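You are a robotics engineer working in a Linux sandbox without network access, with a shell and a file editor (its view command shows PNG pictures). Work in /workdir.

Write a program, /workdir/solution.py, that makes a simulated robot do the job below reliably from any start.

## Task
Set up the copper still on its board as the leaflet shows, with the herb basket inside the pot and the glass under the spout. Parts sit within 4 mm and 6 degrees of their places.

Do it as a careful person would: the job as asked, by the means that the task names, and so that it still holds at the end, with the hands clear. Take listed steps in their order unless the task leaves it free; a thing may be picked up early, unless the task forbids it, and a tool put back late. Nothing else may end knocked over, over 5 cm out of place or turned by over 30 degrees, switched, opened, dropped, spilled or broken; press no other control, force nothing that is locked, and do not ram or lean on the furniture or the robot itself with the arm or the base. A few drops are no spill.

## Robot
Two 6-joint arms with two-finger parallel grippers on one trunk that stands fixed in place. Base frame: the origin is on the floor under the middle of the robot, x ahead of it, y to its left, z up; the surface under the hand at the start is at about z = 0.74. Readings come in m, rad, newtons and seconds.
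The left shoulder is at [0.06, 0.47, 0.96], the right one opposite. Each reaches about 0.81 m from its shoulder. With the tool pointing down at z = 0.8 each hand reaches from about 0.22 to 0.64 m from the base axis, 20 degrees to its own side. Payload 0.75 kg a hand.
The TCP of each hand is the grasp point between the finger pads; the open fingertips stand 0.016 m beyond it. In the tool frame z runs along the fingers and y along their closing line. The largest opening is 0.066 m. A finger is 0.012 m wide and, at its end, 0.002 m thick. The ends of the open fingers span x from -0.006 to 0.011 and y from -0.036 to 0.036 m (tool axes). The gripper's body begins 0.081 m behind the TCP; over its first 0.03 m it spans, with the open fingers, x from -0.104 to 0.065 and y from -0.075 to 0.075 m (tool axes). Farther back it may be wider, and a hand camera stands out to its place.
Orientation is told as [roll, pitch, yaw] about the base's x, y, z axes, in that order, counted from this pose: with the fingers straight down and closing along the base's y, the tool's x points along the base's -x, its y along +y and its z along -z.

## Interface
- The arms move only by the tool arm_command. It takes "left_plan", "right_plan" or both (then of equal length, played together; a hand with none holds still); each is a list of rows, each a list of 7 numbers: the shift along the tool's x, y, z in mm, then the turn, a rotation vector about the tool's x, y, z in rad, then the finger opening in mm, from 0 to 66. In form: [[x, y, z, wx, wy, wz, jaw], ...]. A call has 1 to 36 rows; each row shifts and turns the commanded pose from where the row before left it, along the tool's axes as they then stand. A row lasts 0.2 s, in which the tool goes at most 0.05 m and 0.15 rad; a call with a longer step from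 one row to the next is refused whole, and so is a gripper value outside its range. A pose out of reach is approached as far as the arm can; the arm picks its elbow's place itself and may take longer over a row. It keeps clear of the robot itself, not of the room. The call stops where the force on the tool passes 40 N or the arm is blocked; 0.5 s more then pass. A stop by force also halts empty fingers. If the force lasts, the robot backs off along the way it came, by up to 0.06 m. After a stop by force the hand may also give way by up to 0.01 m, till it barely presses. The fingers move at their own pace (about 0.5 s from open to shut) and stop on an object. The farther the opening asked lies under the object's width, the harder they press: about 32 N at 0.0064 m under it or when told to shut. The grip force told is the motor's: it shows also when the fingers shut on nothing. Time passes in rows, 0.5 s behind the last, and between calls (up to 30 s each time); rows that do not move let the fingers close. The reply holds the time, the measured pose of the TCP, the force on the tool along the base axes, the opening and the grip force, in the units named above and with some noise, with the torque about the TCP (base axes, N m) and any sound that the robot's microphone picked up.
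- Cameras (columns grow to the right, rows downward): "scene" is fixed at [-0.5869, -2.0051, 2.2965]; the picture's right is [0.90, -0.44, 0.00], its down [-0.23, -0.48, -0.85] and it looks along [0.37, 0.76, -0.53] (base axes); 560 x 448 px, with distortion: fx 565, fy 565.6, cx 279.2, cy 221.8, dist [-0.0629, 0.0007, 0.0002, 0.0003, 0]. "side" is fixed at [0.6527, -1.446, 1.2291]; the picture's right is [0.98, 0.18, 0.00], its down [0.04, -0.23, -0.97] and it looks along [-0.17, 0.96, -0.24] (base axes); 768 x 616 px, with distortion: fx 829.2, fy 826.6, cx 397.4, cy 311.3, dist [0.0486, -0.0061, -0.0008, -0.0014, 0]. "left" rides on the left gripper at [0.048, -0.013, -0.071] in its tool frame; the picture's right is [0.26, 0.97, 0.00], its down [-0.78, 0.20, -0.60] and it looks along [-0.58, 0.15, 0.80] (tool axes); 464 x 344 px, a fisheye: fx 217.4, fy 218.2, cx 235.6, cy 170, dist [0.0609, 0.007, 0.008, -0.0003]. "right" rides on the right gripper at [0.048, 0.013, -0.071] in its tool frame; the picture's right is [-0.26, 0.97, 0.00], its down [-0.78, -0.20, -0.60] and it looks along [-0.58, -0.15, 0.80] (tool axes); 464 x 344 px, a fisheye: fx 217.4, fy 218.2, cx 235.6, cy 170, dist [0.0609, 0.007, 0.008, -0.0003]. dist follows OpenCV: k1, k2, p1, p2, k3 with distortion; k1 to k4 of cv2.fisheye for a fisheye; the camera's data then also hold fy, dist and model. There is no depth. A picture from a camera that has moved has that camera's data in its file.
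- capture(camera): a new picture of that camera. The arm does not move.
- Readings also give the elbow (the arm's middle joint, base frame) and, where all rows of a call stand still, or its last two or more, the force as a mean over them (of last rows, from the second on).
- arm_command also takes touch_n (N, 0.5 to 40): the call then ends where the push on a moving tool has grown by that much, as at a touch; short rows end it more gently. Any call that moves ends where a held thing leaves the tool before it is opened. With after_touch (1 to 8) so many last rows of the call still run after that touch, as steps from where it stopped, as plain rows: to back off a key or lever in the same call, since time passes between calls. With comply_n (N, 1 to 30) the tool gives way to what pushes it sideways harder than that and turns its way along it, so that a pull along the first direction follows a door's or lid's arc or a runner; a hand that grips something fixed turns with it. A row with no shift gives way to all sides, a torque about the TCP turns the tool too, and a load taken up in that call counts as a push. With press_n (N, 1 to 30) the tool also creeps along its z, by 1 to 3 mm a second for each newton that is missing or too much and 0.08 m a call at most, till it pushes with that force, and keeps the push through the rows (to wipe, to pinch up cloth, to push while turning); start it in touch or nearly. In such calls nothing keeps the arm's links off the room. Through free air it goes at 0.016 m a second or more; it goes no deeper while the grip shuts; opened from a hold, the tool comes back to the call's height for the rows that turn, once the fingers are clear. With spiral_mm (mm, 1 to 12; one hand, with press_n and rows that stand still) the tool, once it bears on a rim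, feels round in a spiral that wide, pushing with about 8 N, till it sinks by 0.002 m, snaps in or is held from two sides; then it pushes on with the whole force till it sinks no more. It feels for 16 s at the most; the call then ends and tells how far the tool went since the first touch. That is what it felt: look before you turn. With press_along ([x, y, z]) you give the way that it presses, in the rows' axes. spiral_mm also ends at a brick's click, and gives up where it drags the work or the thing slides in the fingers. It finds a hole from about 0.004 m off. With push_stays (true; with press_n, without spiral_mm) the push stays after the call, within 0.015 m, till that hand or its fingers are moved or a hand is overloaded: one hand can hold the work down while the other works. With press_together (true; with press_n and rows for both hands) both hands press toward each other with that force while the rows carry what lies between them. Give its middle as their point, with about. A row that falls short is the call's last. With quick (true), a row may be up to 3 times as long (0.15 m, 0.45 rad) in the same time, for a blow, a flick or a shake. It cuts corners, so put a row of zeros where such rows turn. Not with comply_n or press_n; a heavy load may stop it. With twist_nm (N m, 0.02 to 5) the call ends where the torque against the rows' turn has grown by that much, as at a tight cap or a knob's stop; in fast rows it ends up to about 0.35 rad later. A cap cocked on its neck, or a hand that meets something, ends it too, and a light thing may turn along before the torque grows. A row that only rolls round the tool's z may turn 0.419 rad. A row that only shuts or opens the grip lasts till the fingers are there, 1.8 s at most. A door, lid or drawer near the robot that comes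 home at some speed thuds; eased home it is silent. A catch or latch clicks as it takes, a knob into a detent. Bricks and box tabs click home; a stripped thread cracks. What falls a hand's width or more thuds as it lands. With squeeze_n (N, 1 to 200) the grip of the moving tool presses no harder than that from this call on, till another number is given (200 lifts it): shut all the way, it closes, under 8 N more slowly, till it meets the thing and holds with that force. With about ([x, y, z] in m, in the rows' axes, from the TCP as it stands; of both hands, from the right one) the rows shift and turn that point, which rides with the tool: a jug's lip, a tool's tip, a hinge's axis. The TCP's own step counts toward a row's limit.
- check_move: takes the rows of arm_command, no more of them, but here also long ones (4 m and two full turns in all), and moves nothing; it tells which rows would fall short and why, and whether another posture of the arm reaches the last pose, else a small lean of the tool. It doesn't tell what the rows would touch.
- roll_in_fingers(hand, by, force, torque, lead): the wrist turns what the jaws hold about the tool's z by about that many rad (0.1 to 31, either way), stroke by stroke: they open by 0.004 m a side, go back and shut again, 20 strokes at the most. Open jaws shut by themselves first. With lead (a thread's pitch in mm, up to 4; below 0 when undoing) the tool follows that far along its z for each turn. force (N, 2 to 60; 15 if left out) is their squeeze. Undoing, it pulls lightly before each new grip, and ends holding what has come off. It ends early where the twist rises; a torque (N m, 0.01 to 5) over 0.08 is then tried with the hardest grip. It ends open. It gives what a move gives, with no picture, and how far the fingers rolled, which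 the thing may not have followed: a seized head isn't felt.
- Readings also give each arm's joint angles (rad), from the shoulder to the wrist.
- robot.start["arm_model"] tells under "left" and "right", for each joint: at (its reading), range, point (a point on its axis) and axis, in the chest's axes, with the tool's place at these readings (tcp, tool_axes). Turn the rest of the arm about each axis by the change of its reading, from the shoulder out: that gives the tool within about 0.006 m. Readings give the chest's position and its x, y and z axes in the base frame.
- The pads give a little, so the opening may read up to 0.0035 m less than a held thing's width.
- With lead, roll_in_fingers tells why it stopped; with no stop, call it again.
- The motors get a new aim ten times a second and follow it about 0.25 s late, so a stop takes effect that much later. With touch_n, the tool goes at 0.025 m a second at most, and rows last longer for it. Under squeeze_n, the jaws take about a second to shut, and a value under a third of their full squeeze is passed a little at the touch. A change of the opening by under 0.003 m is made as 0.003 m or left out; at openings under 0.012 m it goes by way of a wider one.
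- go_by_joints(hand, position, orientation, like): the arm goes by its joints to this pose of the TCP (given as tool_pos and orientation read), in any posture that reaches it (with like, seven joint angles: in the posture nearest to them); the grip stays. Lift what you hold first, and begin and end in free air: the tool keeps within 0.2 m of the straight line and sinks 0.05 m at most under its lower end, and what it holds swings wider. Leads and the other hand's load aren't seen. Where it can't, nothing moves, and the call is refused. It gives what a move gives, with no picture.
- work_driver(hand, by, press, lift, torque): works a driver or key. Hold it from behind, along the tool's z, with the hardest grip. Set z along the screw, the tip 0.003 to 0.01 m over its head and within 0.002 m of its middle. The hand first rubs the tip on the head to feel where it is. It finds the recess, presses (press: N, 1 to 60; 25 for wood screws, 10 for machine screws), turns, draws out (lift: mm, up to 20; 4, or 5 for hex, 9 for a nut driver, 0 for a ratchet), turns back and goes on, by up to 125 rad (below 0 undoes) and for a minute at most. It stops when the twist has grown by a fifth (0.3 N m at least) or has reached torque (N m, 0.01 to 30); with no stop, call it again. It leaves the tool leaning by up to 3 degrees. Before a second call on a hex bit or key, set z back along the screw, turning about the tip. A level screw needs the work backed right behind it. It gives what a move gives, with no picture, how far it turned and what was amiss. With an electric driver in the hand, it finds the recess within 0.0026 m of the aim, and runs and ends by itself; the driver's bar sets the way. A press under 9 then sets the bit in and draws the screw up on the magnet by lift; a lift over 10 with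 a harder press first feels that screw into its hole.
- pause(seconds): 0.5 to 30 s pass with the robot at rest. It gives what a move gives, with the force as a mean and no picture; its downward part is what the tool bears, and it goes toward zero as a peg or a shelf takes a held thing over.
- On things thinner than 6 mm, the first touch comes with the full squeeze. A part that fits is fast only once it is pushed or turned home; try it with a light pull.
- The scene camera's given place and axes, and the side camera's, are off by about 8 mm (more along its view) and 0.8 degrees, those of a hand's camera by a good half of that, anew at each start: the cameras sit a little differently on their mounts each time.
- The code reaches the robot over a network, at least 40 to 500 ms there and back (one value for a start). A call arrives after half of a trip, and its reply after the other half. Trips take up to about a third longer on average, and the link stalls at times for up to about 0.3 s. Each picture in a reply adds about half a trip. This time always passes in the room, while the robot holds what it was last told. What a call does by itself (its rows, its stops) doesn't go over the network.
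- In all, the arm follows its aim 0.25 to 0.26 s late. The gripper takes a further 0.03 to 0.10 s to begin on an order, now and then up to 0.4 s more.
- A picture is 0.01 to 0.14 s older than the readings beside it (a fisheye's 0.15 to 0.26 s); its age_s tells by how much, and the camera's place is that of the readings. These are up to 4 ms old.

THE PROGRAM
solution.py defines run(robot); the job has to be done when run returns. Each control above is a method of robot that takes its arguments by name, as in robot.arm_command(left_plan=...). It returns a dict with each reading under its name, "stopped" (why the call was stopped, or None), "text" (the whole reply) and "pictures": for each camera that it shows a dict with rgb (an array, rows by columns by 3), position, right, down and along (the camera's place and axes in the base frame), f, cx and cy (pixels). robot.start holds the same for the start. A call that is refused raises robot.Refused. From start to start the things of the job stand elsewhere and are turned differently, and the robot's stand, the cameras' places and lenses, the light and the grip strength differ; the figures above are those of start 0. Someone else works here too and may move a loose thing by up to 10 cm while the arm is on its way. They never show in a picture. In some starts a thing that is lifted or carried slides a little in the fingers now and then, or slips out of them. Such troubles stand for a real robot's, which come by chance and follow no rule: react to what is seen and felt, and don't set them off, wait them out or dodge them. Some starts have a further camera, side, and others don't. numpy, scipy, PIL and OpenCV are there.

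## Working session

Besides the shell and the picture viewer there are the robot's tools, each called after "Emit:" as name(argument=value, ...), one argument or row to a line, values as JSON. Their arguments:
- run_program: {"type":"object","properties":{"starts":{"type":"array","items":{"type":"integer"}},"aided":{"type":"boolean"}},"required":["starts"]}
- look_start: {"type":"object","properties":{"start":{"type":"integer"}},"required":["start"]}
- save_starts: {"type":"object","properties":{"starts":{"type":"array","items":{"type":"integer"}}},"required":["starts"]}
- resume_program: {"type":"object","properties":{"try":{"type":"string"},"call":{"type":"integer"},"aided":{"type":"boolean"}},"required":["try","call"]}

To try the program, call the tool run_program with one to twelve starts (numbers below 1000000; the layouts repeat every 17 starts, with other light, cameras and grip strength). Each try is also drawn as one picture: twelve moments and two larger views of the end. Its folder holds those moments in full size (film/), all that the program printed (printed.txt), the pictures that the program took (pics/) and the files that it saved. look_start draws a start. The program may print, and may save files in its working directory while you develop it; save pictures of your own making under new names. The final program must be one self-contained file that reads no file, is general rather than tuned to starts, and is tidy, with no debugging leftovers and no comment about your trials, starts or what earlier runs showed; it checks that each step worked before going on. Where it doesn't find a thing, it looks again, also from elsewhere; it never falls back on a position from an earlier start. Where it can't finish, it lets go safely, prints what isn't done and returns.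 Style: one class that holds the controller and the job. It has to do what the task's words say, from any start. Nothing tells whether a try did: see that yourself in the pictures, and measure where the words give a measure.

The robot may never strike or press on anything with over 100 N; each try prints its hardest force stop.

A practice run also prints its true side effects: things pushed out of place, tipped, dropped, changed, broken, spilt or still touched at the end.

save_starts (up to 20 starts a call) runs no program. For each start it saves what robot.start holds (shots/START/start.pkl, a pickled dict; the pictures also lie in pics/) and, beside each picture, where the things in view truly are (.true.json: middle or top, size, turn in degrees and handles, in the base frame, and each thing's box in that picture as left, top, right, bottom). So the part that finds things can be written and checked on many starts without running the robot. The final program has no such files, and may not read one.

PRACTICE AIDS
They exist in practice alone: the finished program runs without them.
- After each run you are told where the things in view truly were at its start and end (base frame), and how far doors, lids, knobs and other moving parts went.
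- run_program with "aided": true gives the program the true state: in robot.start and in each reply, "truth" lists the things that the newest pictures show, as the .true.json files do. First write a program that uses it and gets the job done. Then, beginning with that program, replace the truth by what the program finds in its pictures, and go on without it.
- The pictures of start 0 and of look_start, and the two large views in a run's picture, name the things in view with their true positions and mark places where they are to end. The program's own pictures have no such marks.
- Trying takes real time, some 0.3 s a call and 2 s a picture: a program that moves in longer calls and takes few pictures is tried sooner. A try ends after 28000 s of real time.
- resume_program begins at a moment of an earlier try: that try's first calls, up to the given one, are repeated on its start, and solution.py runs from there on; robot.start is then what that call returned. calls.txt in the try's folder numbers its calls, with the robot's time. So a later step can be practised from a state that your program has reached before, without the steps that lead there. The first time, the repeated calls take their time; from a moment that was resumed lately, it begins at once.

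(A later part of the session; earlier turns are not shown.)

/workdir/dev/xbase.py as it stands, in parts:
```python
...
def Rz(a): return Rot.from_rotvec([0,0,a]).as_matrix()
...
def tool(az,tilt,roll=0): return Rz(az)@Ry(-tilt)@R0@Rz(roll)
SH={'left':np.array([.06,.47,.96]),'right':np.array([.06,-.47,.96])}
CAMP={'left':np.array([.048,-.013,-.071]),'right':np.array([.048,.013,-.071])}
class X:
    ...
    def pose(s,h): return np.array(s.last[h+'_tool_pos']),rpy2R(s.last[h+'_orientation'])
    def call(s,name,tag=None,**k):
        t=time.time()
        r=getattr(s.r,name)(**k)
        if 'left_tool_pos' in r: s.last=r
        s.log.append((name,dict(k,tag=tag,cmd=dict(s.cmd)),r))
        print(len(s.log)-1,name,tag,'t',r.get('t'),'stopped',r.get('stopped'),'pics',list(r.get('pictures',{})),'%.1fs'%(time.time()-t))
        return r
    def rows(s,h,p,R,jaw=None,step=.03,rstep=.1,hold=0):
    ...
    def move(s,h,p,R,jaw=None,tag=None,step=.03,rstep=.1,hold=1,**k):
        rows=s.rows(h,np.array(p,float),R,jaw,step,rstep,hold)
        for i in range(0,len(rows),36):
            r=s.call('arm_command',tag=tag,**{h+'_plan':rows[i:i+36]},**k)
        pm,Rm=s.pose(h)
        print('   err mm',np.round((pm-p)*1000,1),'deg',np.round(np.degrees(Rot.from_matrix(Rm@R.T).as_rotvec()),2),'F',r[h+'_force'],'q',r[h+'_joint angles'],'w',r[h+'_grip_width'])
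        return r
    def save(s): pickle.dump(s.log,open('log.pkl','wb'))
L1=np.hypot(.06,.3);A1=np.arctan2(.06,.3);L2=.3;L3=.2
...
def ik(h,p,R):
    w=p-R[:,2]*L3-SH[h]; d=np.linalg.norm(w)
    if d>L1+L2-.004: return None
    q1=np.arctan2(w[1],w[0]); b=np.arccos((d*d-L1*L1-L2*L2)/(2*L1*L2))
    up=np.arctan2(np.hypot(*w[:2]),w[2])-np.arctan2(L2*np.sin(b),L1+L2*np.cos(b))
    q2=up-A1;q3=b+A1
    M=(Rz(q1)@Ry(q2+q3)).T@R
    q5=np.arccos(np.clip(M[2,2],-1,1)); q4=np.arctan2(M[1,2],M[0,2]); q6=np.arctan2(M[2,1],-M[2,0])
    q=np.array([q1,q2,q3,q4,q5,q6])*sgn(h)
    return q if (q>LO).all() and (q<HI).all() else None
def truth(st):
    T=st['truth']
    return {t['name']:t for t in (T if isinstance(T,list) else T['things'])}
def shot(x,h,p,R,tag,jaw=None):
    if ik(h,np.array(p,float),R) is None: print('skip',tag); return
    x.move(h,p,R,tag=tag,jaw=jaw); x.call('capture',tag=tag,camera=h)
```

Emit:
run_program(
  starts=[0],
  aided=true,
)

```text
start 0: the program ran to its end; ended at 57 s after 48 calls; force stops 3, the hardest at 40 N; side effects: none; picture: runs/004_start0/film.png
truly, at the start (base frame, m): still board middle [0.473, -0.024, 0.798], turned -165.0 degrees; spirit burner middle [0.437, 0.195, 0.761], turned -146.0 degrees; still trivet middle [0.335, 0.319, 0.773], turned -83.0 degrees; copper still pot middle [0.519, 0.336, 0.792], turned -175.0 degrees; herb basket middle [0.747, 0.358, 0.772], turned -114.0 degrees; onion shaped still head middle [0.662, 0.184, 0.791], turned -108.0 degrees; little green glass middle [0.349, -0.208, 0.767], turned -179.0 degrees; worm cooler middle [0.421, -0.415, 0.788], turned -83.0 degrees; swan neck pipe middle [0.545, -0.333, 0.82], turned -86.0 degrees; dial thermometer middle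 [0.636, -0.302, 0.761], turned 118.0 degrees; thermometer holder middle [0.465, -0.285, 0.753], turned -90.0 degrees; pipe rest middle [0.546, -0.338, 0.791], turned -86.0 degrees
truly, at the end (base frame, m): still board middle [0.473, -0.024, 0.798], turned -165.0 degrees; spirit burner middle [0.437, 0.195, 0.761], turned -146.0 degrees; still trivet middle [0.335, 0.319, 0.773], turned -83.0 degrees; copper still pot middle [0.519, 0.336, 0.792], turned -175.0 degrees; herb basket middle [0.747, 0.358, 0.772], turned -114.0 degrees; onion shaped still head middle [0.662, 0.184, 0.791], turned -108.0 degrees; little green glass middle [0.349, -0.208, 0.767], turned -179.0 degrees; worm cooler middle [0.421, -0.415, 0.788], turned -83.0 degrees; swan neck pipe middle [0.545, -0.333, 0.82], turned -86.0 degrees; dial thermometer middle [0.636, -0.302, 0.761], turned 118.0 degrees; leaflet middle [0.837, -0.001, 0.873], turned -87.0 degrees; pipe rest middle [0.546, -0.338, 0.791], turned -86.0 degrees; thermometer holder middle [0.465, -0.285, 0.753], turned -90.0 degrees; yard rosemary jar lid middle [0.9, -0.43, 0.832], turned -90.0 degrees; yard rosemary jar middle [0.9, -0.43, 0.787], turned -90.0 degrees
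737, 0.0, 0.923, -0.389, 0.646, 0.518] w 0.0659
33 capture leaf t None stopped None pics ['right'] 0.7s
34 arm_command leaf t 42.2 stopped None pics [] 1.1s
   err mm [ 1.3 -1.4  8.6] deg [ 0.73 -0.3  -0.26] F [6.3, 3.7, 7.1] q [0.55, 0.757, 0.0, 1.049, -0.394, 0.586, 0.559] w 0.0659
35 capture leaf t None stopped None pics ['right'] 0.9s
36 arm_command leaf t 44.7 stopped None pics [] 1.2s
   err mm [  2.3   0.8 -20.7] deg [-0.68  1.22 -0.12] F [20.8, 18.1, -0.1] q [0.74, 0.578, 0.0, 1.166, -0.553, 0.644, 0.735] w 0.0659
37 capture leaf t None stopped None pics ['right'] 0.7s
38 arm_command leaf t 46.9 stopped None pics [] 1.1s
   err mm [-1.9  0.6  0.1] deg [ 0.4   0.41 -0.01] F [-30.1, -23.4, -7.2] q [0.656, 0.88, 0.0, 0.56, -0.367, 0.873, 0.483] w 0.0659
39 capture leaf t None stopped None pics ['right'] 0.8s
40 arm_command leaf t 49.3 stopped None pics [] 1.2s
   err mm [  0.9  -1.8 -25.1] deg [-1.11  2.05 -0.42] F [24.1, 20.1, -2.9] q [0.693, 0.756, 0.0, 1.056, -0.565, 0.586, 0.747] w 0.0659
41 capture leaf t None stopped None pics ['right'] 0.6s
skip leaf
42 arm_command leaf t 51.2 stopped None pics [] 1.0s
   err mm [-1.9  2.   0.9] deg [0.37 0.29 0.15] F [-29.4, -23.7, -2.7] q [0.649, 0.96, 0.0, 0.686, -0.365, 0.763, 0.531] w 0.0659
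43 capture leaf t None stopped None pics ['right'] 0.7s
44 arm_command leaf t 53.1 stopped stopped in row 3 (right hand): the force on the tool passed its limit at 40 N (the readings are from after the stop); the commanded pose is now the measured one pics [] 1.0s
   err mm [ 60.3 -62.3 -95.3] deg [-2.26  5.83 -3.39] F [-27.0, -24.8, -3.7] q [0.688, 0.934, 0.0, 0.721, -0.389, 0.773, 0.555] w 0.0659
45 capture leaf t None stopped None pics ['right'] 1.0s
skip leaf
46 arm_command leaf t 55.5 stopped stopped in row 4 (right hand): the force on the tool passed its limit at 40 N (the readings are from after the stop); the commanded pose is now the measured one pics [] 1.3s
   err mm [ 56.7 -69.6 -95.7] deg [-2.02  5.43 -3.99] F [19.7, 15.6, 0.6] q [0.646, 1.183, 0.0, 0.436, -0.37, 0.794, 0.524] w 0.0659
47 capture leaf t None stopped None pics ['right'] 0.7s
skip leaf
skip leaf
48 arm_command None t 57.2 stopped stopped in row 3 (right hand): the force on the tool passed its limit at 40 N (the readings are from after the stop); the commanded pose is now the measured one pics [] 0.8s
   err mm [ 260.6  214.7 -192.6] deg [  5.31 -41.37  14.34] F [-27.2, -20.9, -0.5] q [0.639, 1.072, 0.0, 0.649, -0.361, 0.766, 0.552] w 0.0659
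```

```bash
cd /workdir; grep -v capture runs/004_start0/printed.txt | cut -c1-260 | tail -n +2; head -c 600 runs/004_start0/printed.txt; python3 - <<'E'
import cv2,glob,numpy as np
f=sorted(glob.glob('/workdir/runs/004_start0/pics/*.png'))[4:]
ims=[cv2.putText(cv2.rotate(cv2.imread(p),cv2.ROTATE_180),p[-13:],(5,20),0,.6,(0,255,255),2) for p in f]
while len(ims)%4: ims.append(ims[0]*0)
cv2.imwrite('/workdir/dev/a.png',np.vstack([np.hstack(ims[i:i+4]) for i in range(0,len(ims),4)]))
E
```

```text
1 arm_command leaf t 2.9 stopped None pics [] 1.7s
   err mm [-1.9 -1.4  7. ] deg [-0.38 -0.38  0.24] F [0.4, -1.7, 6.0] q [0.571, 0.297, 0.0, 1.541, -0.572, 0.492, 0.731] w 0.0659
3 arm_command leaf t 5.0 stopped None pics [] 1.0s
   err mm [-2.4 -1.3  1.8] deg [-0.26 -0.   -0.18] F [-18.9, 10.5, -3.8] q [0.49, 0.546, 0.0, 1.155, -0.384, 0.593, 0.499] w 0.0659
5 arm_command leaf t 7.1 stopped None pics [] 1.4s
   err mm [  0.3   1.2 -18.8] deg [0.85 1.75 0.62] F [18.0, -11.7, -3.2] q [0.524, 0.518, 0.0, 1.468, -0.667, 0.391, 0.826] w 0.0659
7 arm_command leaf t 9.2 stopped None pics [] 1.2s
   err mm [-2.  -2.9  1.5] deg [-0.28  0.23 -0.27] F [-21.8, 11.2, -3.7] q [0.476, 0.642, 0.0, 1.089, -0.389, 0.565, 0.506] w 0.0659
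9 arm_command leaf t 11.3 stopped None pics [] 1.1s
   err mm [2.1 0.3 7.8] deg [-0.2  -0.37  0.3 ] F [4.4, -2.3, 5.2] q [0.48, 0.674, 0.0, 1.204, -0.405, 0.511, 0.55] w 0.0659
11 arm_command leaf t 13.9 stopped None pics [] 1.6s
   err mm [  3.4  -1.5 -19.8] deg [1.1  1.58 0.21] F [12.4, -10.2, -2.9] q [0.686, 0.494, 0.0, 1.3, -0.559, 0.595, 0.731] w 0.0659
13 arm_command leaf t 15.9 stopped None pics [] 1.0s
   err mm [-3.3 -2.2  2.3] deg [-0.19 -0.01 -0.28] F [-24.0, 16.4, -7.1] q [0.607, 0.723, 0.0, 0.843, -0.391, 0.742, 0.513] w 0.0659
15 arm_command leaf t 18.1 stopped None pics [] 1.1s
   err mm [  2.    0.3 -20.6] deg [1.13 1.82 0.38] F [19.5, -15.7, -2.3] q [0.641, 0.667, 0.0, 1.208, -0.6, 0.518, 0.775] w 0.0659
17 arm_command leaf t 20.1 stopped None pics [] 1.0s
   err mm [-2.1 -1.8  2.9] deg [-0.08  0.26 -0.3 ] F [-25.7, 17.2, -5.4] q [0.588, 0.831, 0.0, 0.744, -0.38, 0.737, 0.499] w 0.0659
19 arm_command leaf t 22.3 stopped None pics [] 1.1s
   err mm [ 1.  -0.6  7.3] deg [-0.36 -0.26  0.23] F [4.6, -2.6, 6.3] q [0.595, 0.834, 0.0, 0.911, -0.393, 0.656, 0.557] w 0.0659
21 arm_command leaf t 24.8 stopped None pics [] 1.2s
   err mm [  0.5  -0.8 -26.7] deg [1.71 1.69 0.02] F [4.6, -1.4, -7.4] q [0.778, 0.665, 0.0, 1.026, -0.532, 0.714, 0.702] w 0.0659
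skip leaf
23 arm_command leaf t 26.9 stopped None pics [] 1.0s
   err mm [-2.2  0.3  1.7] deg [ 0.07  0.22 -0.19] F [-19.0, 16.7, 0.2] q [0.735, 0.791, 0.0, 0.918, -0.536, 0.651, 0.705] w 0.0659
skip leaf
skip leaf
25 arm_command None t 30.7 stopped None pics [] 2.1s
   err mm [ 2.5 -2.6 -6.3] deg [ 0.12  0.57 -0.29] F [16.0, -7.7, 3.4] q [0.464, 0.089, 0.0, 1.517, 0.003, 1.546, 0.457] w 0.0659
26 arm_command leaf t 33.7 stopped None pics [] 2.0s
   err mm [-3.9  0.   5.3] deg [ 0.34  0.39 -0.08] F [-4.6, -2.4, 3.7] q [0.646, 0.379, 0.0, 1.415, -0.555, 0.555, 0.728] w 0.0659
28 arm_command leaf t 35.8 stopped None pics [] 1.0s
   err mm [-4.1 -0.3  0. ] deg [0.49 0.41 0.26] F [-24.5, -15.3, -5.6] q [0.562, 0.639, 0.0, 1.0, -0.389, 0.668, 0.517] w 0.0659
30 arm_command leaf t 38.0 stopped None pics [] 1.3s
   err mm [  0.   -2.4 -22.2] deg [-0.92  1.89 -0.29] F [22.3, 14.1, -2.6] q [0.597, 0.599, 0.0, 1.335, -0.632, 0.454, 0.803] w 0.0659
32 arm_command leaf t 40.1 stopped None pics [] 1.1s
   err mm [-4.   1.5  0.3] deg [0.52 0.42 0.12] F [-26.6, -16.2, -4.5] q [0.546, 0.737, 0.0, 0.923, -0.389, 0.646, 0.518] w 0.0659
34 arm_command leaf t 42.2 stopped None pics [] 1.1s
   err mm [ 1.3 -1.4  8.6] deg [ 0.73 -0.3  -0.26] F [6.3, 3.7, 7.1] q [0.55, 0.757, 0.0, 1.049, -0.394, 0.586, 0.559] w 0.0659
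36 arm_command leaf t 44.7 stopped None pics [] 1.2s
   err mm [  2.3   0.8 -20.7] deg [-0.68  1.22 -0.12] F [20.8, 18.1, -0.1] q [0.74, 0.578, 0.0, 1.166, -0.553, 0.644, 0.735] w 0.0659
38 arm_command leaf t 46.9 stopped None pics [] 1.1s
   err mm [-1.9  0.6  0.1] deg [ 0.4   0.41 -0.01] F [-30.1, -23.4, -7.2] q [0.656, 0.88, 0.0, 0.56, -0.367, 0.873, 0.483] w 0.0659
40 arm_command leaf t 49.3 stopped None pics [] 1.2s
   err mm [  0.9  -1.8 -25.1] deg [-1.11  2.05 -0.42] F [24.1, 20.1, -2.9] q [0.693, 0.756, 0.0, 1.056, -0.565, 0.586, 0.747] w 0.0659
skip leaf
42 arm_command leaf t 51.2 stopped None pics [] 1.0s
   err mm [-1.9  2.   0.9] deg [0.37 0.29 0.15] F [-29.4, -23.7, -2.7] q [0.649, 0.96, 0.0, 0.686, -0.365, 0.763, 0.531] w 0.0659
44 arm_command leaf t 53.1 stopped stopped in row 3 (right hand): the force on the tool passed its limit at 40 N (the readings are from after the stop); the commanded pose is now the measured one pics [] 1.0s
   err mm [ 60.3 -62.3 -95.3] deg [-2.26  5.83 -3.39] F [-27.0, -24.8, -3.7] q [0.688, 0.934, 0.0, 0.721, -0.389, 0.773, 0.555] w 0.0659
skip leaf
46 arm_command leaf t 55.5 stopped stopped in row 4 (right hand): the force on the tool passed its limit at 40 N (the readings are from after the stop); the commanded pose is now the measured one pics [] 1.3s
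   err mm [ 56.7 -69.6 -95.7] deg [-2.02  5.43 -3.99] F [19.7, 15.6, 0.6] q [0.646, 1.183, 0.0, 0.436, -0.37, 0.794, 0.524] w 0.0659
skip leaf
skip leaf
48 arm_command None t 57.2 stopped stopped in row 3 (right hand): the force on the tool passed its limit at 40 N (the readings are from after the stop); the commanded pose is now the measured one pics [] 0.8s
   err mm [ 260.6  214.7 -192.6] deg [  5.31 -41.37  14.34] F [-27.2, -20.9, -0.5] q [0.639, 1.072, 0.0, 0.649, -0.361, 0.766, 0.552] w 0.0659
[{'name': 'still board', 'centre': [0.473, -0.024, 0.798], 'size': [0.3, 0.18, 0.116], 'yaw': -165.0, 'tilt': 0, 'foot_top_z': [0.74, 0.856]}, {'name': 'spirit burner', 'centre': [0.437, 0.195, 0.761], 'size': [0.048, 0.048, 0.042], 'yaw': -146.0, 'tilt': 0, 'foot_top_z': [0.74, 0.782]}, {'name': 'still trivet', 'centre': [0.335, 0.319, 0.773], 'size': [0.1, 0.1, 0.066], 'yaw': -83.0, 'tilt': 0, 'foot_top_z': [0.74, 0.806]}, {'name': 'copper still pot', 'centre': [0.519, 0.336, 0.792], 'size': [0.12, 0.12, 0.104], 'yaw': -175.0, 'tilt': 0, 'foot_top_z': [0.74, 0.844]}, {'name': 'herb basket', 
```

View /workdir/dev/a.png

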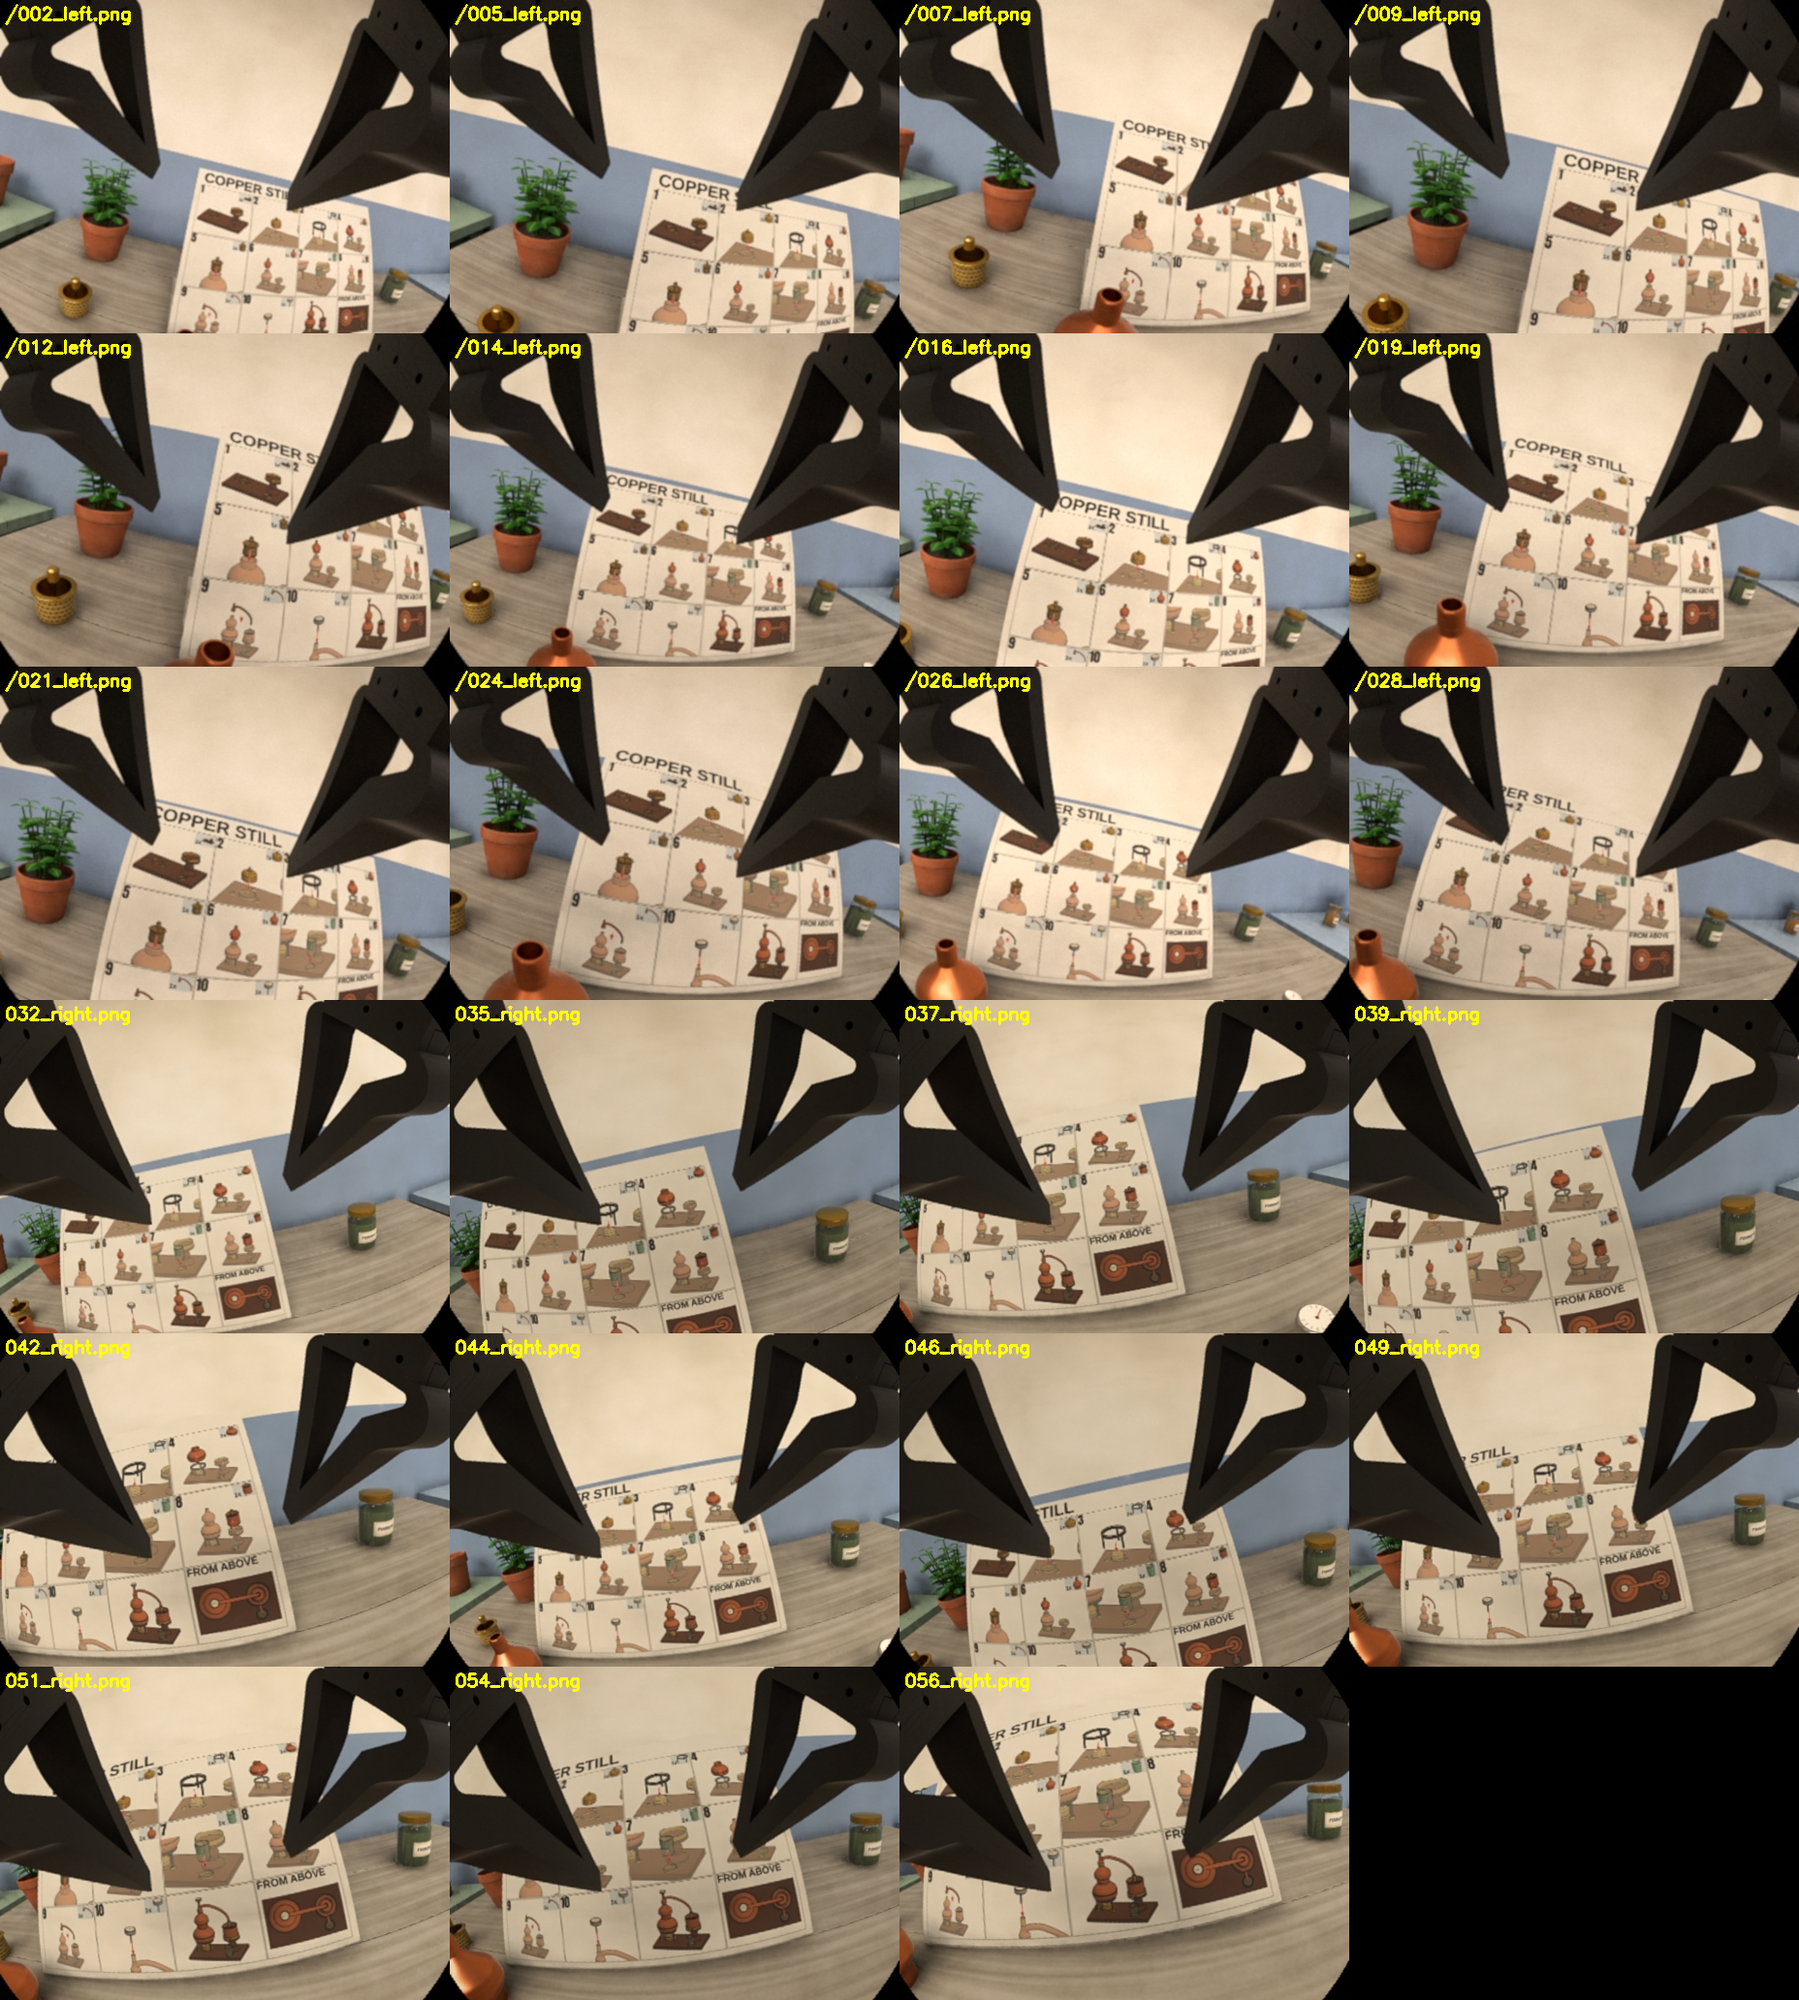

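```bash
cd /workdir; python3 - <<'E'
import cv2,numpy as np
def c(p,x0,y0,x1,y1,s):
    im=cv2.rotate(cv2.imread('runs/004_start0/pics/'+p),cv2.ROTATE_180)[y0:y1,x0:x1]
    return cv2.resize(im,None,fx=s,fy=s,interpolation=cv2.INTER_LANCZOS4)
a=c('056_right.png',10,50,390,300,4.5)
b=c('024_left.png',84,85,464,335,4.5)
cv2.imwrite('dev/a.png',a);cv2.imwrite('dev/b.png',b)
E
```

```text
(no output)
```

View /workdir/dev/a.png

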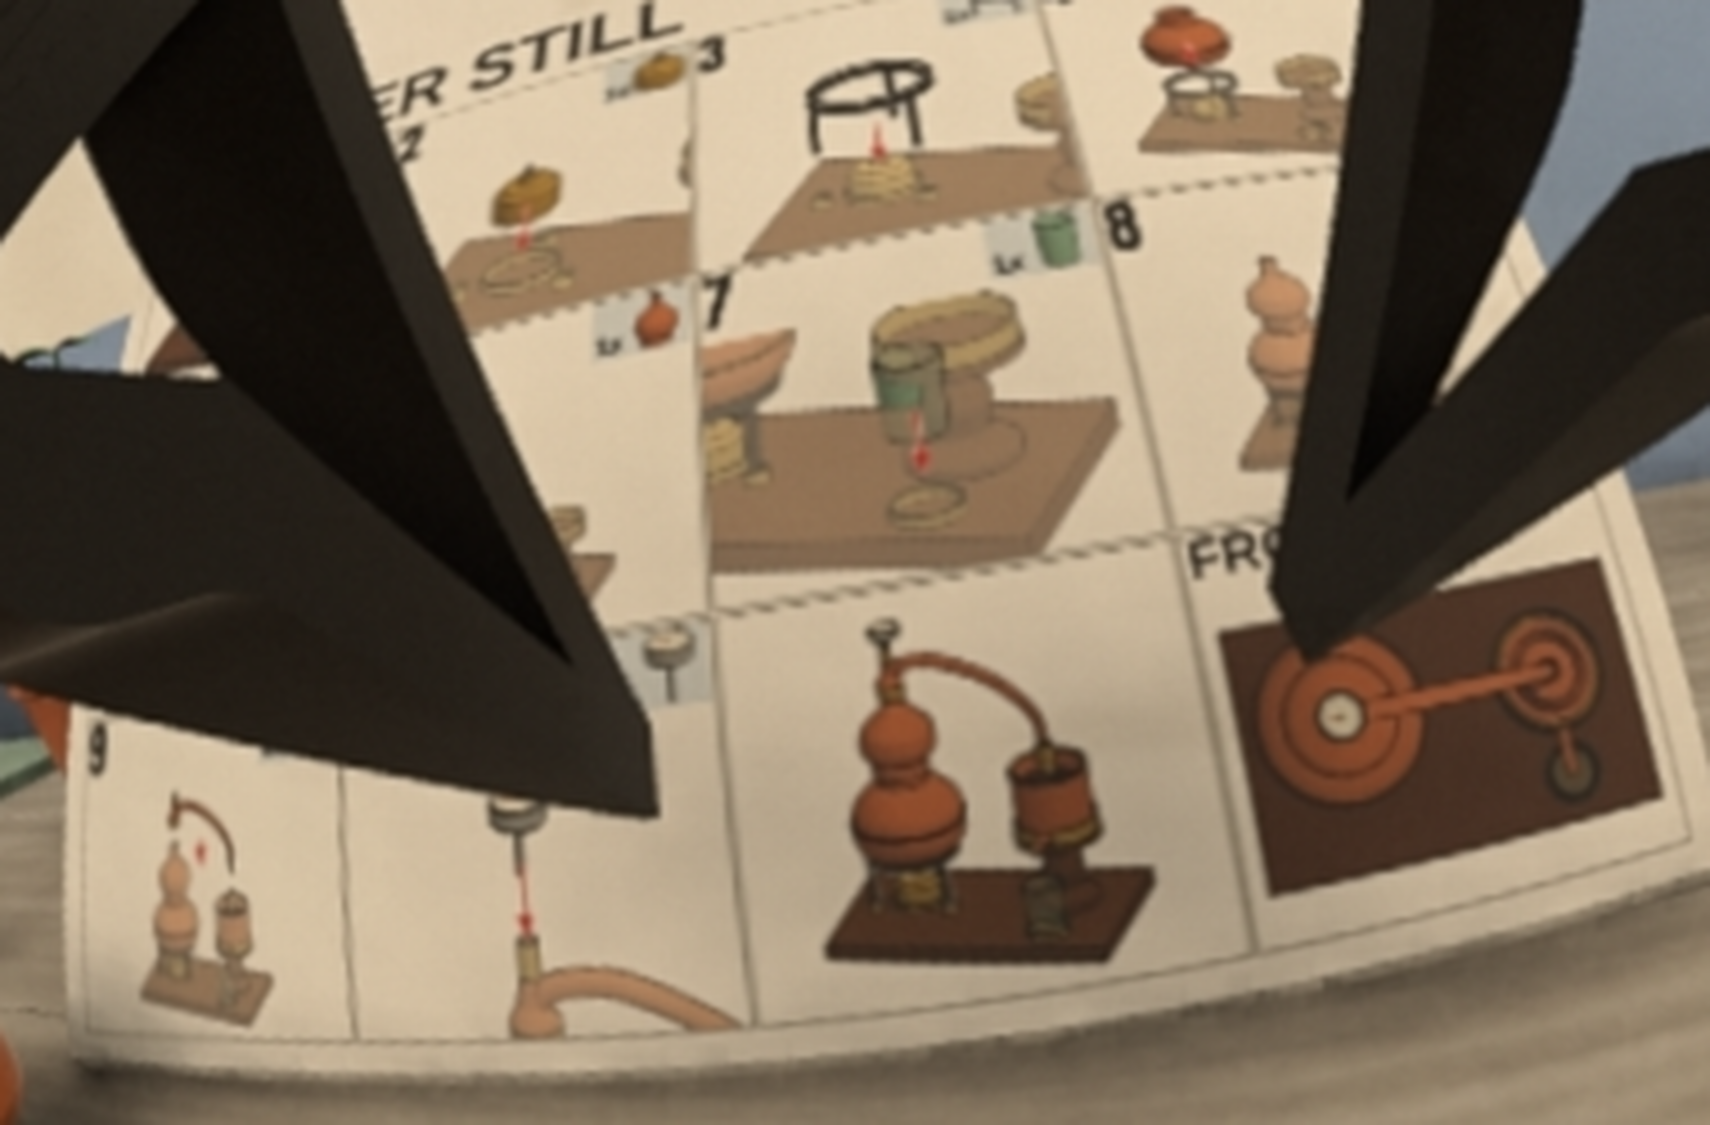

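```bash
cd /workdir; python3 - <<'E'
import re
s=open('dev/xbase.py').read()
s=s.replace("""            r=s.call('arm_command',tag=tag,**{h+'_plan':rows[i:i+36]},**k)
""","""            r=s.call('arm_command',tag=tag,**{h+'_plan':rows[i:i+36]},**k)
            if r['stopped']:
                s.cmd[h]=s.pose(h); break
""")
s=s.replace("if d>L1+L2-.004: return None","if d>.565: return None")
s+='''
CAMR={'left':np.array([[.26,.97,0],[-.78,.2,-.6],[-.58,.15,.8]]).T,'right':np.array([[-.26,.97,0],[-.78,-.2,-.6],[-.58,-.15,.8]]).T}
def view(h,P,R,D,up=.25):
    d=R@CAMR[h]@[0,-np.sin(up),np.cos(up)]
    return np.array(P)-D*d-R@CAMP[h]
'''
open('dev/xbase.py','w').write(s)
E
cat > dev/x1.py <<'E'
def run(robot):
    x=X(robot); T=truth(robot.start)
    b=T['still board']; B=Rz(np.radians(b['yaw']))
    T['ring']=dict(centre=np.array([*b['centre'][:2],.77])+B@[-.075,0,0],foot_top_z=[.74,.8],size=[.1,.1,.02])
    T['ped']=dict(centre=np.array([*b['centre'][:2],.80])+B@[.085,-.01,0],foot_top_z=[.74,.856],size=[.15,.1,.02])
    pi=T['swan neck pipe']; P=Rz(np.radians(pi['yaw']))
    T['cap']=dict(centre=np.array([*pi['centre'][:2],.85])+P@[-.075,0,0],foot_top_z=[.74,.888],size=[.05,.05,.05])
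    T['end']=dict(centre=np.array([*pi['centre'][:2],.79])+P@[.085,0,0],foot_top_z=[.74,.85],size=[.05,.05,.05])
    def clear(p,R):
        pts=np.array([[0,0,.016],[0,.036,.016],[0,-.036,.016]]+[[a,c,z] for a in(-.104,0,.065) for c in(-.075,0,.075) for z in(-.081,-.13)]+[[0,c,-.04] for c in (-.05,.05)])@R.T+p
        if pts[:,2].min()<.775: return False
        for n,t in T.items():
            if n in('ring','ped','cap','end'): continue
            l=(pts-t['centre'])@Rz(np.radians(t['yaw']))
            if (np.abs(l)<np.array(t['size'])/2+.028).all(1).any(): return False
        return True
    try:
        for h in ['left','right']:
            for n,t in T.items():
                c=np.array(t['centre'])
                if n in('pipe rest','leaflet') or 'yard' in n: continue
                if n not in('ring','ped','still board') and (c[1]>-.05)!=(h=='left'): continue
                az=np.arctan2(*(c-SH[h])[[1,0]])
                for daz,tilt,up in [(0,0,.55),(0,0,.1),(.9,.2,.25),(-.9,.2,.25),(0,.55,.1)]:
                    R=tool(az+daz,tilt)
                    for D in np.arange(.11+.5*max(t['size']),.34,.015):
                        p=view(h,c,R,D,up)
                        if clear(p,R) and ik(h,p,R) is not None: break
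                    else: continue
                    p0,Rc=x.cmd[h]
                    if p0[2]<.93: x.move(h,[*p0[:2],.94],Rc,hold=0)
                    if p[2]<.93: x.move(h,[*p[:2],.94],R,hold=0)
                    shot(x,h,p,R,n)
            p0,Rc=x.cmd[h]; x.move(h,[*p0[:2],1.0],Rc)
            x.move(h,[.3,.45 if h=='left' else -.45,1.05],tool(0,0))
            if h=='left': pass
    finally: x.save()
E
sed -i 's/        for h in \[.left.,.right.\]:\n//' dev/x1.py
python3 - <<'E'
s=open('/workdir/dev/x1.py').read()
s=s.replace("    try:\n","    try:\n        x.move('right',[.3,-.45,1.05],tool(0,0))\n")
open('/workdir/dev/x1.py','w').write(s)
E
cat dev/xbase.py dev/x1.py > solution.py
```

```text
(no output)
```

Emit:
run_program(
  starts=[3,12],
  aided=true,
)

```text
start 3: the program ran to its end; ended at 360 s after 251 calls; force stops 0; side effects: none; picture: runs/005_start3/film.png
truly, at the start (base frame, m): still board middle [0.494, -0.178, 0.798], turned 177.0 degrees; spirit burner middle [0.447, 0.342, 0.761], turned 155.0 degrees; still trivet middle [0.461, 0.215, 0.773], turned -98.0 degrees; copper still pot middle [0.565, 0.023, 0.792], turned -19.0 degrees; herb basket middle [0.305, 0.223, 0.772], turned -101.0 degrees; onion shaped still head middle [0.42, 0.045, 0.791], turned 69.0 degrees; little green glass middle [0.288, 0.03, 0.767], turned 141.0 degrees; worm cooler middle [0.335, -0.469, 0.788], turned -127.0 degrees; swan neck pipe middle [0.539, -0.409, 0.82], turned -93.0 degrees; dial thermometer middle [0.466, -0.448, 0.761], turned -77.0 degrees; thermometer holder middle [0.415, -0.335, 0.753], turned -90.0 degrees; pipe rest middle [0.539, -0.413, 0.791], turned -93.0 degrees
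truly, at the end (base frame, m): still board middle [0.494, -0.178, 0.798], turned 177.0 degrees; spirit burner middle [0.447, 0.342, 0.761], turned 155.0 degrees; still trivet middle [0.461, 0.215, 0.773], turned -98.0 degrees; copper still pot middle [0.565, 0.023, 0.792], turned -19.0 degrees; herb basket middle [0.305, 0.223, 0.772], turned -101.0 degrees; onion shaped still head middle [0.42, 0.045, 0.791], turned 69.0 degrees; little green glass middle [0.288, 0.03, 0.767], turned 141.0 degrees; worm cooler middle [0.335, -0.469, 0.788], turned -127.0 degrees; swan neck pipe middle [0.539, -0.409, 0.82], turned -93.0 degrees; dial thermometer middle [0.466, -0.448, 0.761], turned -77.0 degrees; thermometer holder middle [0.415, -0.335, 0.753], turned -90.0 degrees; pipe rest middle [0.539, -0.413, 0.791], turned -93.0 degrees
 arm_command end t 337.4 stopped None pics [] 1.3s
   err mm [-4.   2.4 28.7] deg [ 1.55  0.03 -0.33] F [-20.8, 3.1, -6.3] q [-0.072, 0.52, 0.0, 1.115, 0.026, 1.51, -0.019] w 0.0661
236 capture end t None stopped None pics ['right'] 0.6s
237 arm_command None t 338.9 stopped None pics [] 0.8s
   err mm [-2.3 -0.2 20.5] deg [ 1.27  1.25 -0.51] F [16.1, -1.6, 1.5] q [-0.028, 0.246, 0.0, 1.583, 0.023, 1.337, 0.026] w 0.0661
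238 arm_command end t 340.2 stopped None pics [] 0.8s
   err mm [-3.3  0.9 33.8] deg [ 1.17 -0.64 -0.49] F [1.5, -0.9, 5.7] q [-0.024, 0.25, 0.0, 1.676, 0.023, 1.208, 0.026] w 0.0661
239 capture end t None stopped None pics ['right'] 0.6s
240 arm_command None t 341.4 stopped None pics [] 0.7s
   err mm [-3.8  1.3 16.1] deg [ 1.29  1.54 -0.57] F [0.2, 0.2, -7.3] q [-0.024, 0.248, 0.0, 1.595, 0.023, 1.326, 0.03] w 0.0661
241 arm_command None t 344.1 stopped None pics [] 1.5s
   err mm [-5.1  2.  23. ] deg [ 1.07  0.85 -0.8 ] F [-8.1, 3.3, -3.0] q [-0.22, 0.229, 0.0, 1.613, 0.201, 1.225, -1.115] w 0.0661
242 arm_command end t 345.3 stopped None pics [] 0.7s
   err mm [-1.9  2.4 31.9] deg [ 1.28 -0.46 -0.56] F [2.7, 0.7, 6.2] q [-0.22, 0.253, 0.0, 1.674, 0.218, 1.124, -1.145] w 0.0661
243 capture end t None stopped None pics ['right'] 0.6s
244 arm_command None t 346.6 stopped None pics [] 0.6s
   err mm [-6.2  2.8 12.3] deg [ 1.9   1.61 -0.39] F [1.3, 0.5, -7.1] q [-0.223, 0.246, 0.0, 1.625, 0.213, 1.215, -1.131] w 0.0661
245 arm_command end t 351.0 stopped None pics [] 2.4s
   err mm [-4.5  1.5 32.3] deg [ 1.09 -0.06 -0.71] F [-13.0, -4.1, -2.8] q [0.183, 0.229, 0.0, 1.571, -0.171, 1.26, 1.192] w 0.0661
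246 capture end t None stopped None pics ['right'] 0.6s
247 arm_command None t 353.9 stopped None pics [] 1.7s
   err mm [-2.6  3.  23.9] deg [ 1.2   1.07 -0.74] F [12.8, 1.0, -0.5] q [-0.012, -0.126, 0.0, 2.14, -0.017, 0.597, 0.068] w 0.0661
248 arm_command end t 355.5 stopped None pics [] 1.2s
   err mm [-0.3  4.4 35.1] deg [ 1.19 -0.48 -0.89] F [2.1, -0.9, 6.7] q [-0.007, 0.061, 0.0, 2.295, -0.058, 0.229, 0.117] w 0.0661
249 capture end t None stopped None pics ['right'] 0.6s
250 arm_command None t 357.8 stopped None pics [] 1.3s
   err mm [-5.   0.1 17.6] deg [ 1.22  1.42 -0.74] F [2.2, 2.0, -9.2] q [-0.021, -0.192, 0.0, 2.016, -0.005, 0.794, 0.051] w 0.0661
251 arm_command None t 359.8 stopped None pics [] 1.2s
   err mm [-4.2  0.7 23.8] deg [ 0.92  0.91 -0.58] F [1.5, -2.0, -7.7] q [0.073, -0.394, 0.0, 1.92, 0.017, 1.632, 0.084] w 0.0661

start 12: the program ran to its end; ended at 284 s after 215 calls; force stops 0; side effects: none; picture: runs/005_start12/film.png
truly, at the start (base frame, m): still board middle [0.472, -0.06, 0.798], turned -90.0 degrees; spirit burner middle [0.372, 0.265, 0.761], turned 126.0 degrees; still trivet middle [0.609, 0.335, 0.773], turned -169.0 degrees; copper still pot middle [0.489, 0.183, 0.792], turned -81.0 degrees; herb basket middle [0.451, 0.345, 0.772], turned -101.0 degrees; onion shaped still head middle [0.65, 0.129, 0.791], turned -51.0 degrees; little green glass middle [0.329, -0.056, 0.767], turned -9.0 degrees; worm cooler middle [0.317, -0.319, 0.788], turned 157.0 degrees; swan neck pipe middle [0.556, -0.41, 0.82], turned -100.0 degrees; dial thermometer middle [0.613, -0.115, 0.761], turned 2.0 degrees; pipe rest middle [0.555, -0.414, 0.791], turned -100.0 degrees
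truly, at the end (base frame, m): still board middle [0.472, -0.06, 0.798], turned -90.0 degrees; spirit burner middle [0.372, 0.265, 0.761], turned 126.0 degrees; still trivet middle [0.609, 0.335, 0.773], turned -169.0 degrees; copper still pot middle [0.489, 0.183, 0.792], turned -81.0 degrees; herb basket middle [0.451, 0.345, 0.772], turned -101.0 degrees; onion shaped still head middle [0.65, 0.129, 0.791], turned -51.0 degrees; little green glass middle [0.329, -0.056, 0.767], turned -9.0 degrees; worm cooler middle [0.359, -0.355, 0.788], turned 158.0 degrees; swan neck pipe middle [0.556, -0.41, 0.82], turned -100.0 degrees; dial thermometer middle [0.613, -0.115, 0.761], turned 2.0 degrees; thermometer holder middle [0.465, -0.285, 0.753], turned -90.0 degrees; pipe rest middle [0.555, -0.414, 0.791], turned -100.0 degrees
end t 263.0 stopped None pics [] 1.3s
   err mm [-4.8 -1.3 18. ] deg [-0.17  0.12 -0.16] F [-21.9, 1.9, -5.9] q [-0.066, 0.548, 0.0, 1.103, -0.003, 1.492, -0.014] w 0.0661
200 capture end t None stopped None pics ['right'] 0.5s
201 arm_command None t 264.3 stopped None pics [] 0.7s
   err mm [-0.9 -2.8  7.8] deg [-0.15  1.44 -0.39] F [17.9, -1.1, 1.1] q [-0.021, 0.284, 0.0, 1.569, -0.003, 1.312, 0.035] w 0.0661
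202 arm_command end t 265.4 stopped None pics [] 0.8s
   err mm [-2.2 -2.2 22.6] deg [-0.26 -0.5  -0.39] F [2.8, 0.2, 6.8] q [-0.019, 0.288, 0.0, 1.658, -0.003, 1.189, 0.037] w 0.0661
203 capture end t None stopped None pics ['right'] 0.5s
204 arm_command None t 266.5 stopped None pics [] 0.6s
   err mm [-5.8 -2.2  2.7] deg [-0.18  2.02 -0.38] F [-0.7, -0.6, -9.6] q [-0.019, 0.281, 0.0, 1.593, -0.003, 1.304, 0.037] w 0.0661
205 arm_command None t 269.0 stopped None pics [] 1.3s
   err mm [-5.7 -0.8 11.3] deg [-0.25  1.27 -0.29] F [-9.4, 3.1, -5.8] q [-0.211, 0.262, 0.0, 1.602, 0.176, 1.204, -1.112] w 0.0661
206 arm_command end t 270.2 stopped None pics [] 0.7s
   err mm [-2.  -1.4 23.6] deg [-0.5  -0.31 -0.44] F [2.0, -0.1, 6.0] q [-0.211, 0.281, 0.0, 1.656, 0.185, 1.107, -1.133] w 0.0661
207 capture end t None stopped None pics ['right'] 0.7s
208 arm_command None t 271.2 stopped None pics [] 0.6s
   err mm [-5.4 -0.   1.9] deg [ 0.26  2.02 -0.24] F [-1.0, 0.4, -8.2] q [-0.213, 0.281, 0.0, 1.606, 0.182, 1.197, -1.119] w 0.0661
209 arm_command end t 275.6 stopped None pics [] 2.5s
   err mm [-4.7 -2.9 17.5] deg [-0.21  0.2  -0.5 ] F [-15.8, -3.0, -2.8] q [0.182, 0.265, 0.0, 1.571, -0.194, 1.232, 1.196] w 0.0661
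210 capture end t None stopped None pics ['right'] 0.5s
211 arm_command None t 278.2 stopped None pics [] 1.5s
   err mm [-1.8 -0.8 12.1] deg [-0.73  1.18 -0.74] F [14.3, 2.0, 1.3] q [-0.007, -0.082, 0.0, 2.136, -0.073, 0.559, 0.103] w 0.0661
212 arm_command end t 279.8 stopped None pics [] 1.0s
   err mm [-0.7 -1.2 23.3] deg [-0.67 -0.65 -0.78] F [3.1, 0.3, 7.3] q [-0.009, 0.11, 0.0, 2.285, -0.197, 0.19, 0.232] w 0.0661
213 capture end t None stopped None pics ['right'] 0.6s
214 arm_command None t 281.8 stopped None pics [] 1.2s
   err mm [-4.  -1.4  5.7] deg [-0.25  1.73 -0.71] F [0.4, 1.3, -10.0] q [-0.012, -0.155, 0.0, 2.018, -0.042, 0.761, 0.068] w 0.0661
215 arm_command None t 283.8 stopped None pics [] 1.2s
   err mm [-3.5  0.  13.1] deg [-0.74  0.86 -0.51] F [1.0, -0.4, -9.2] q [0.093, -0.391, 0.0, 1.953, -0.01, 1.597, 0.101] w 0.0661
```

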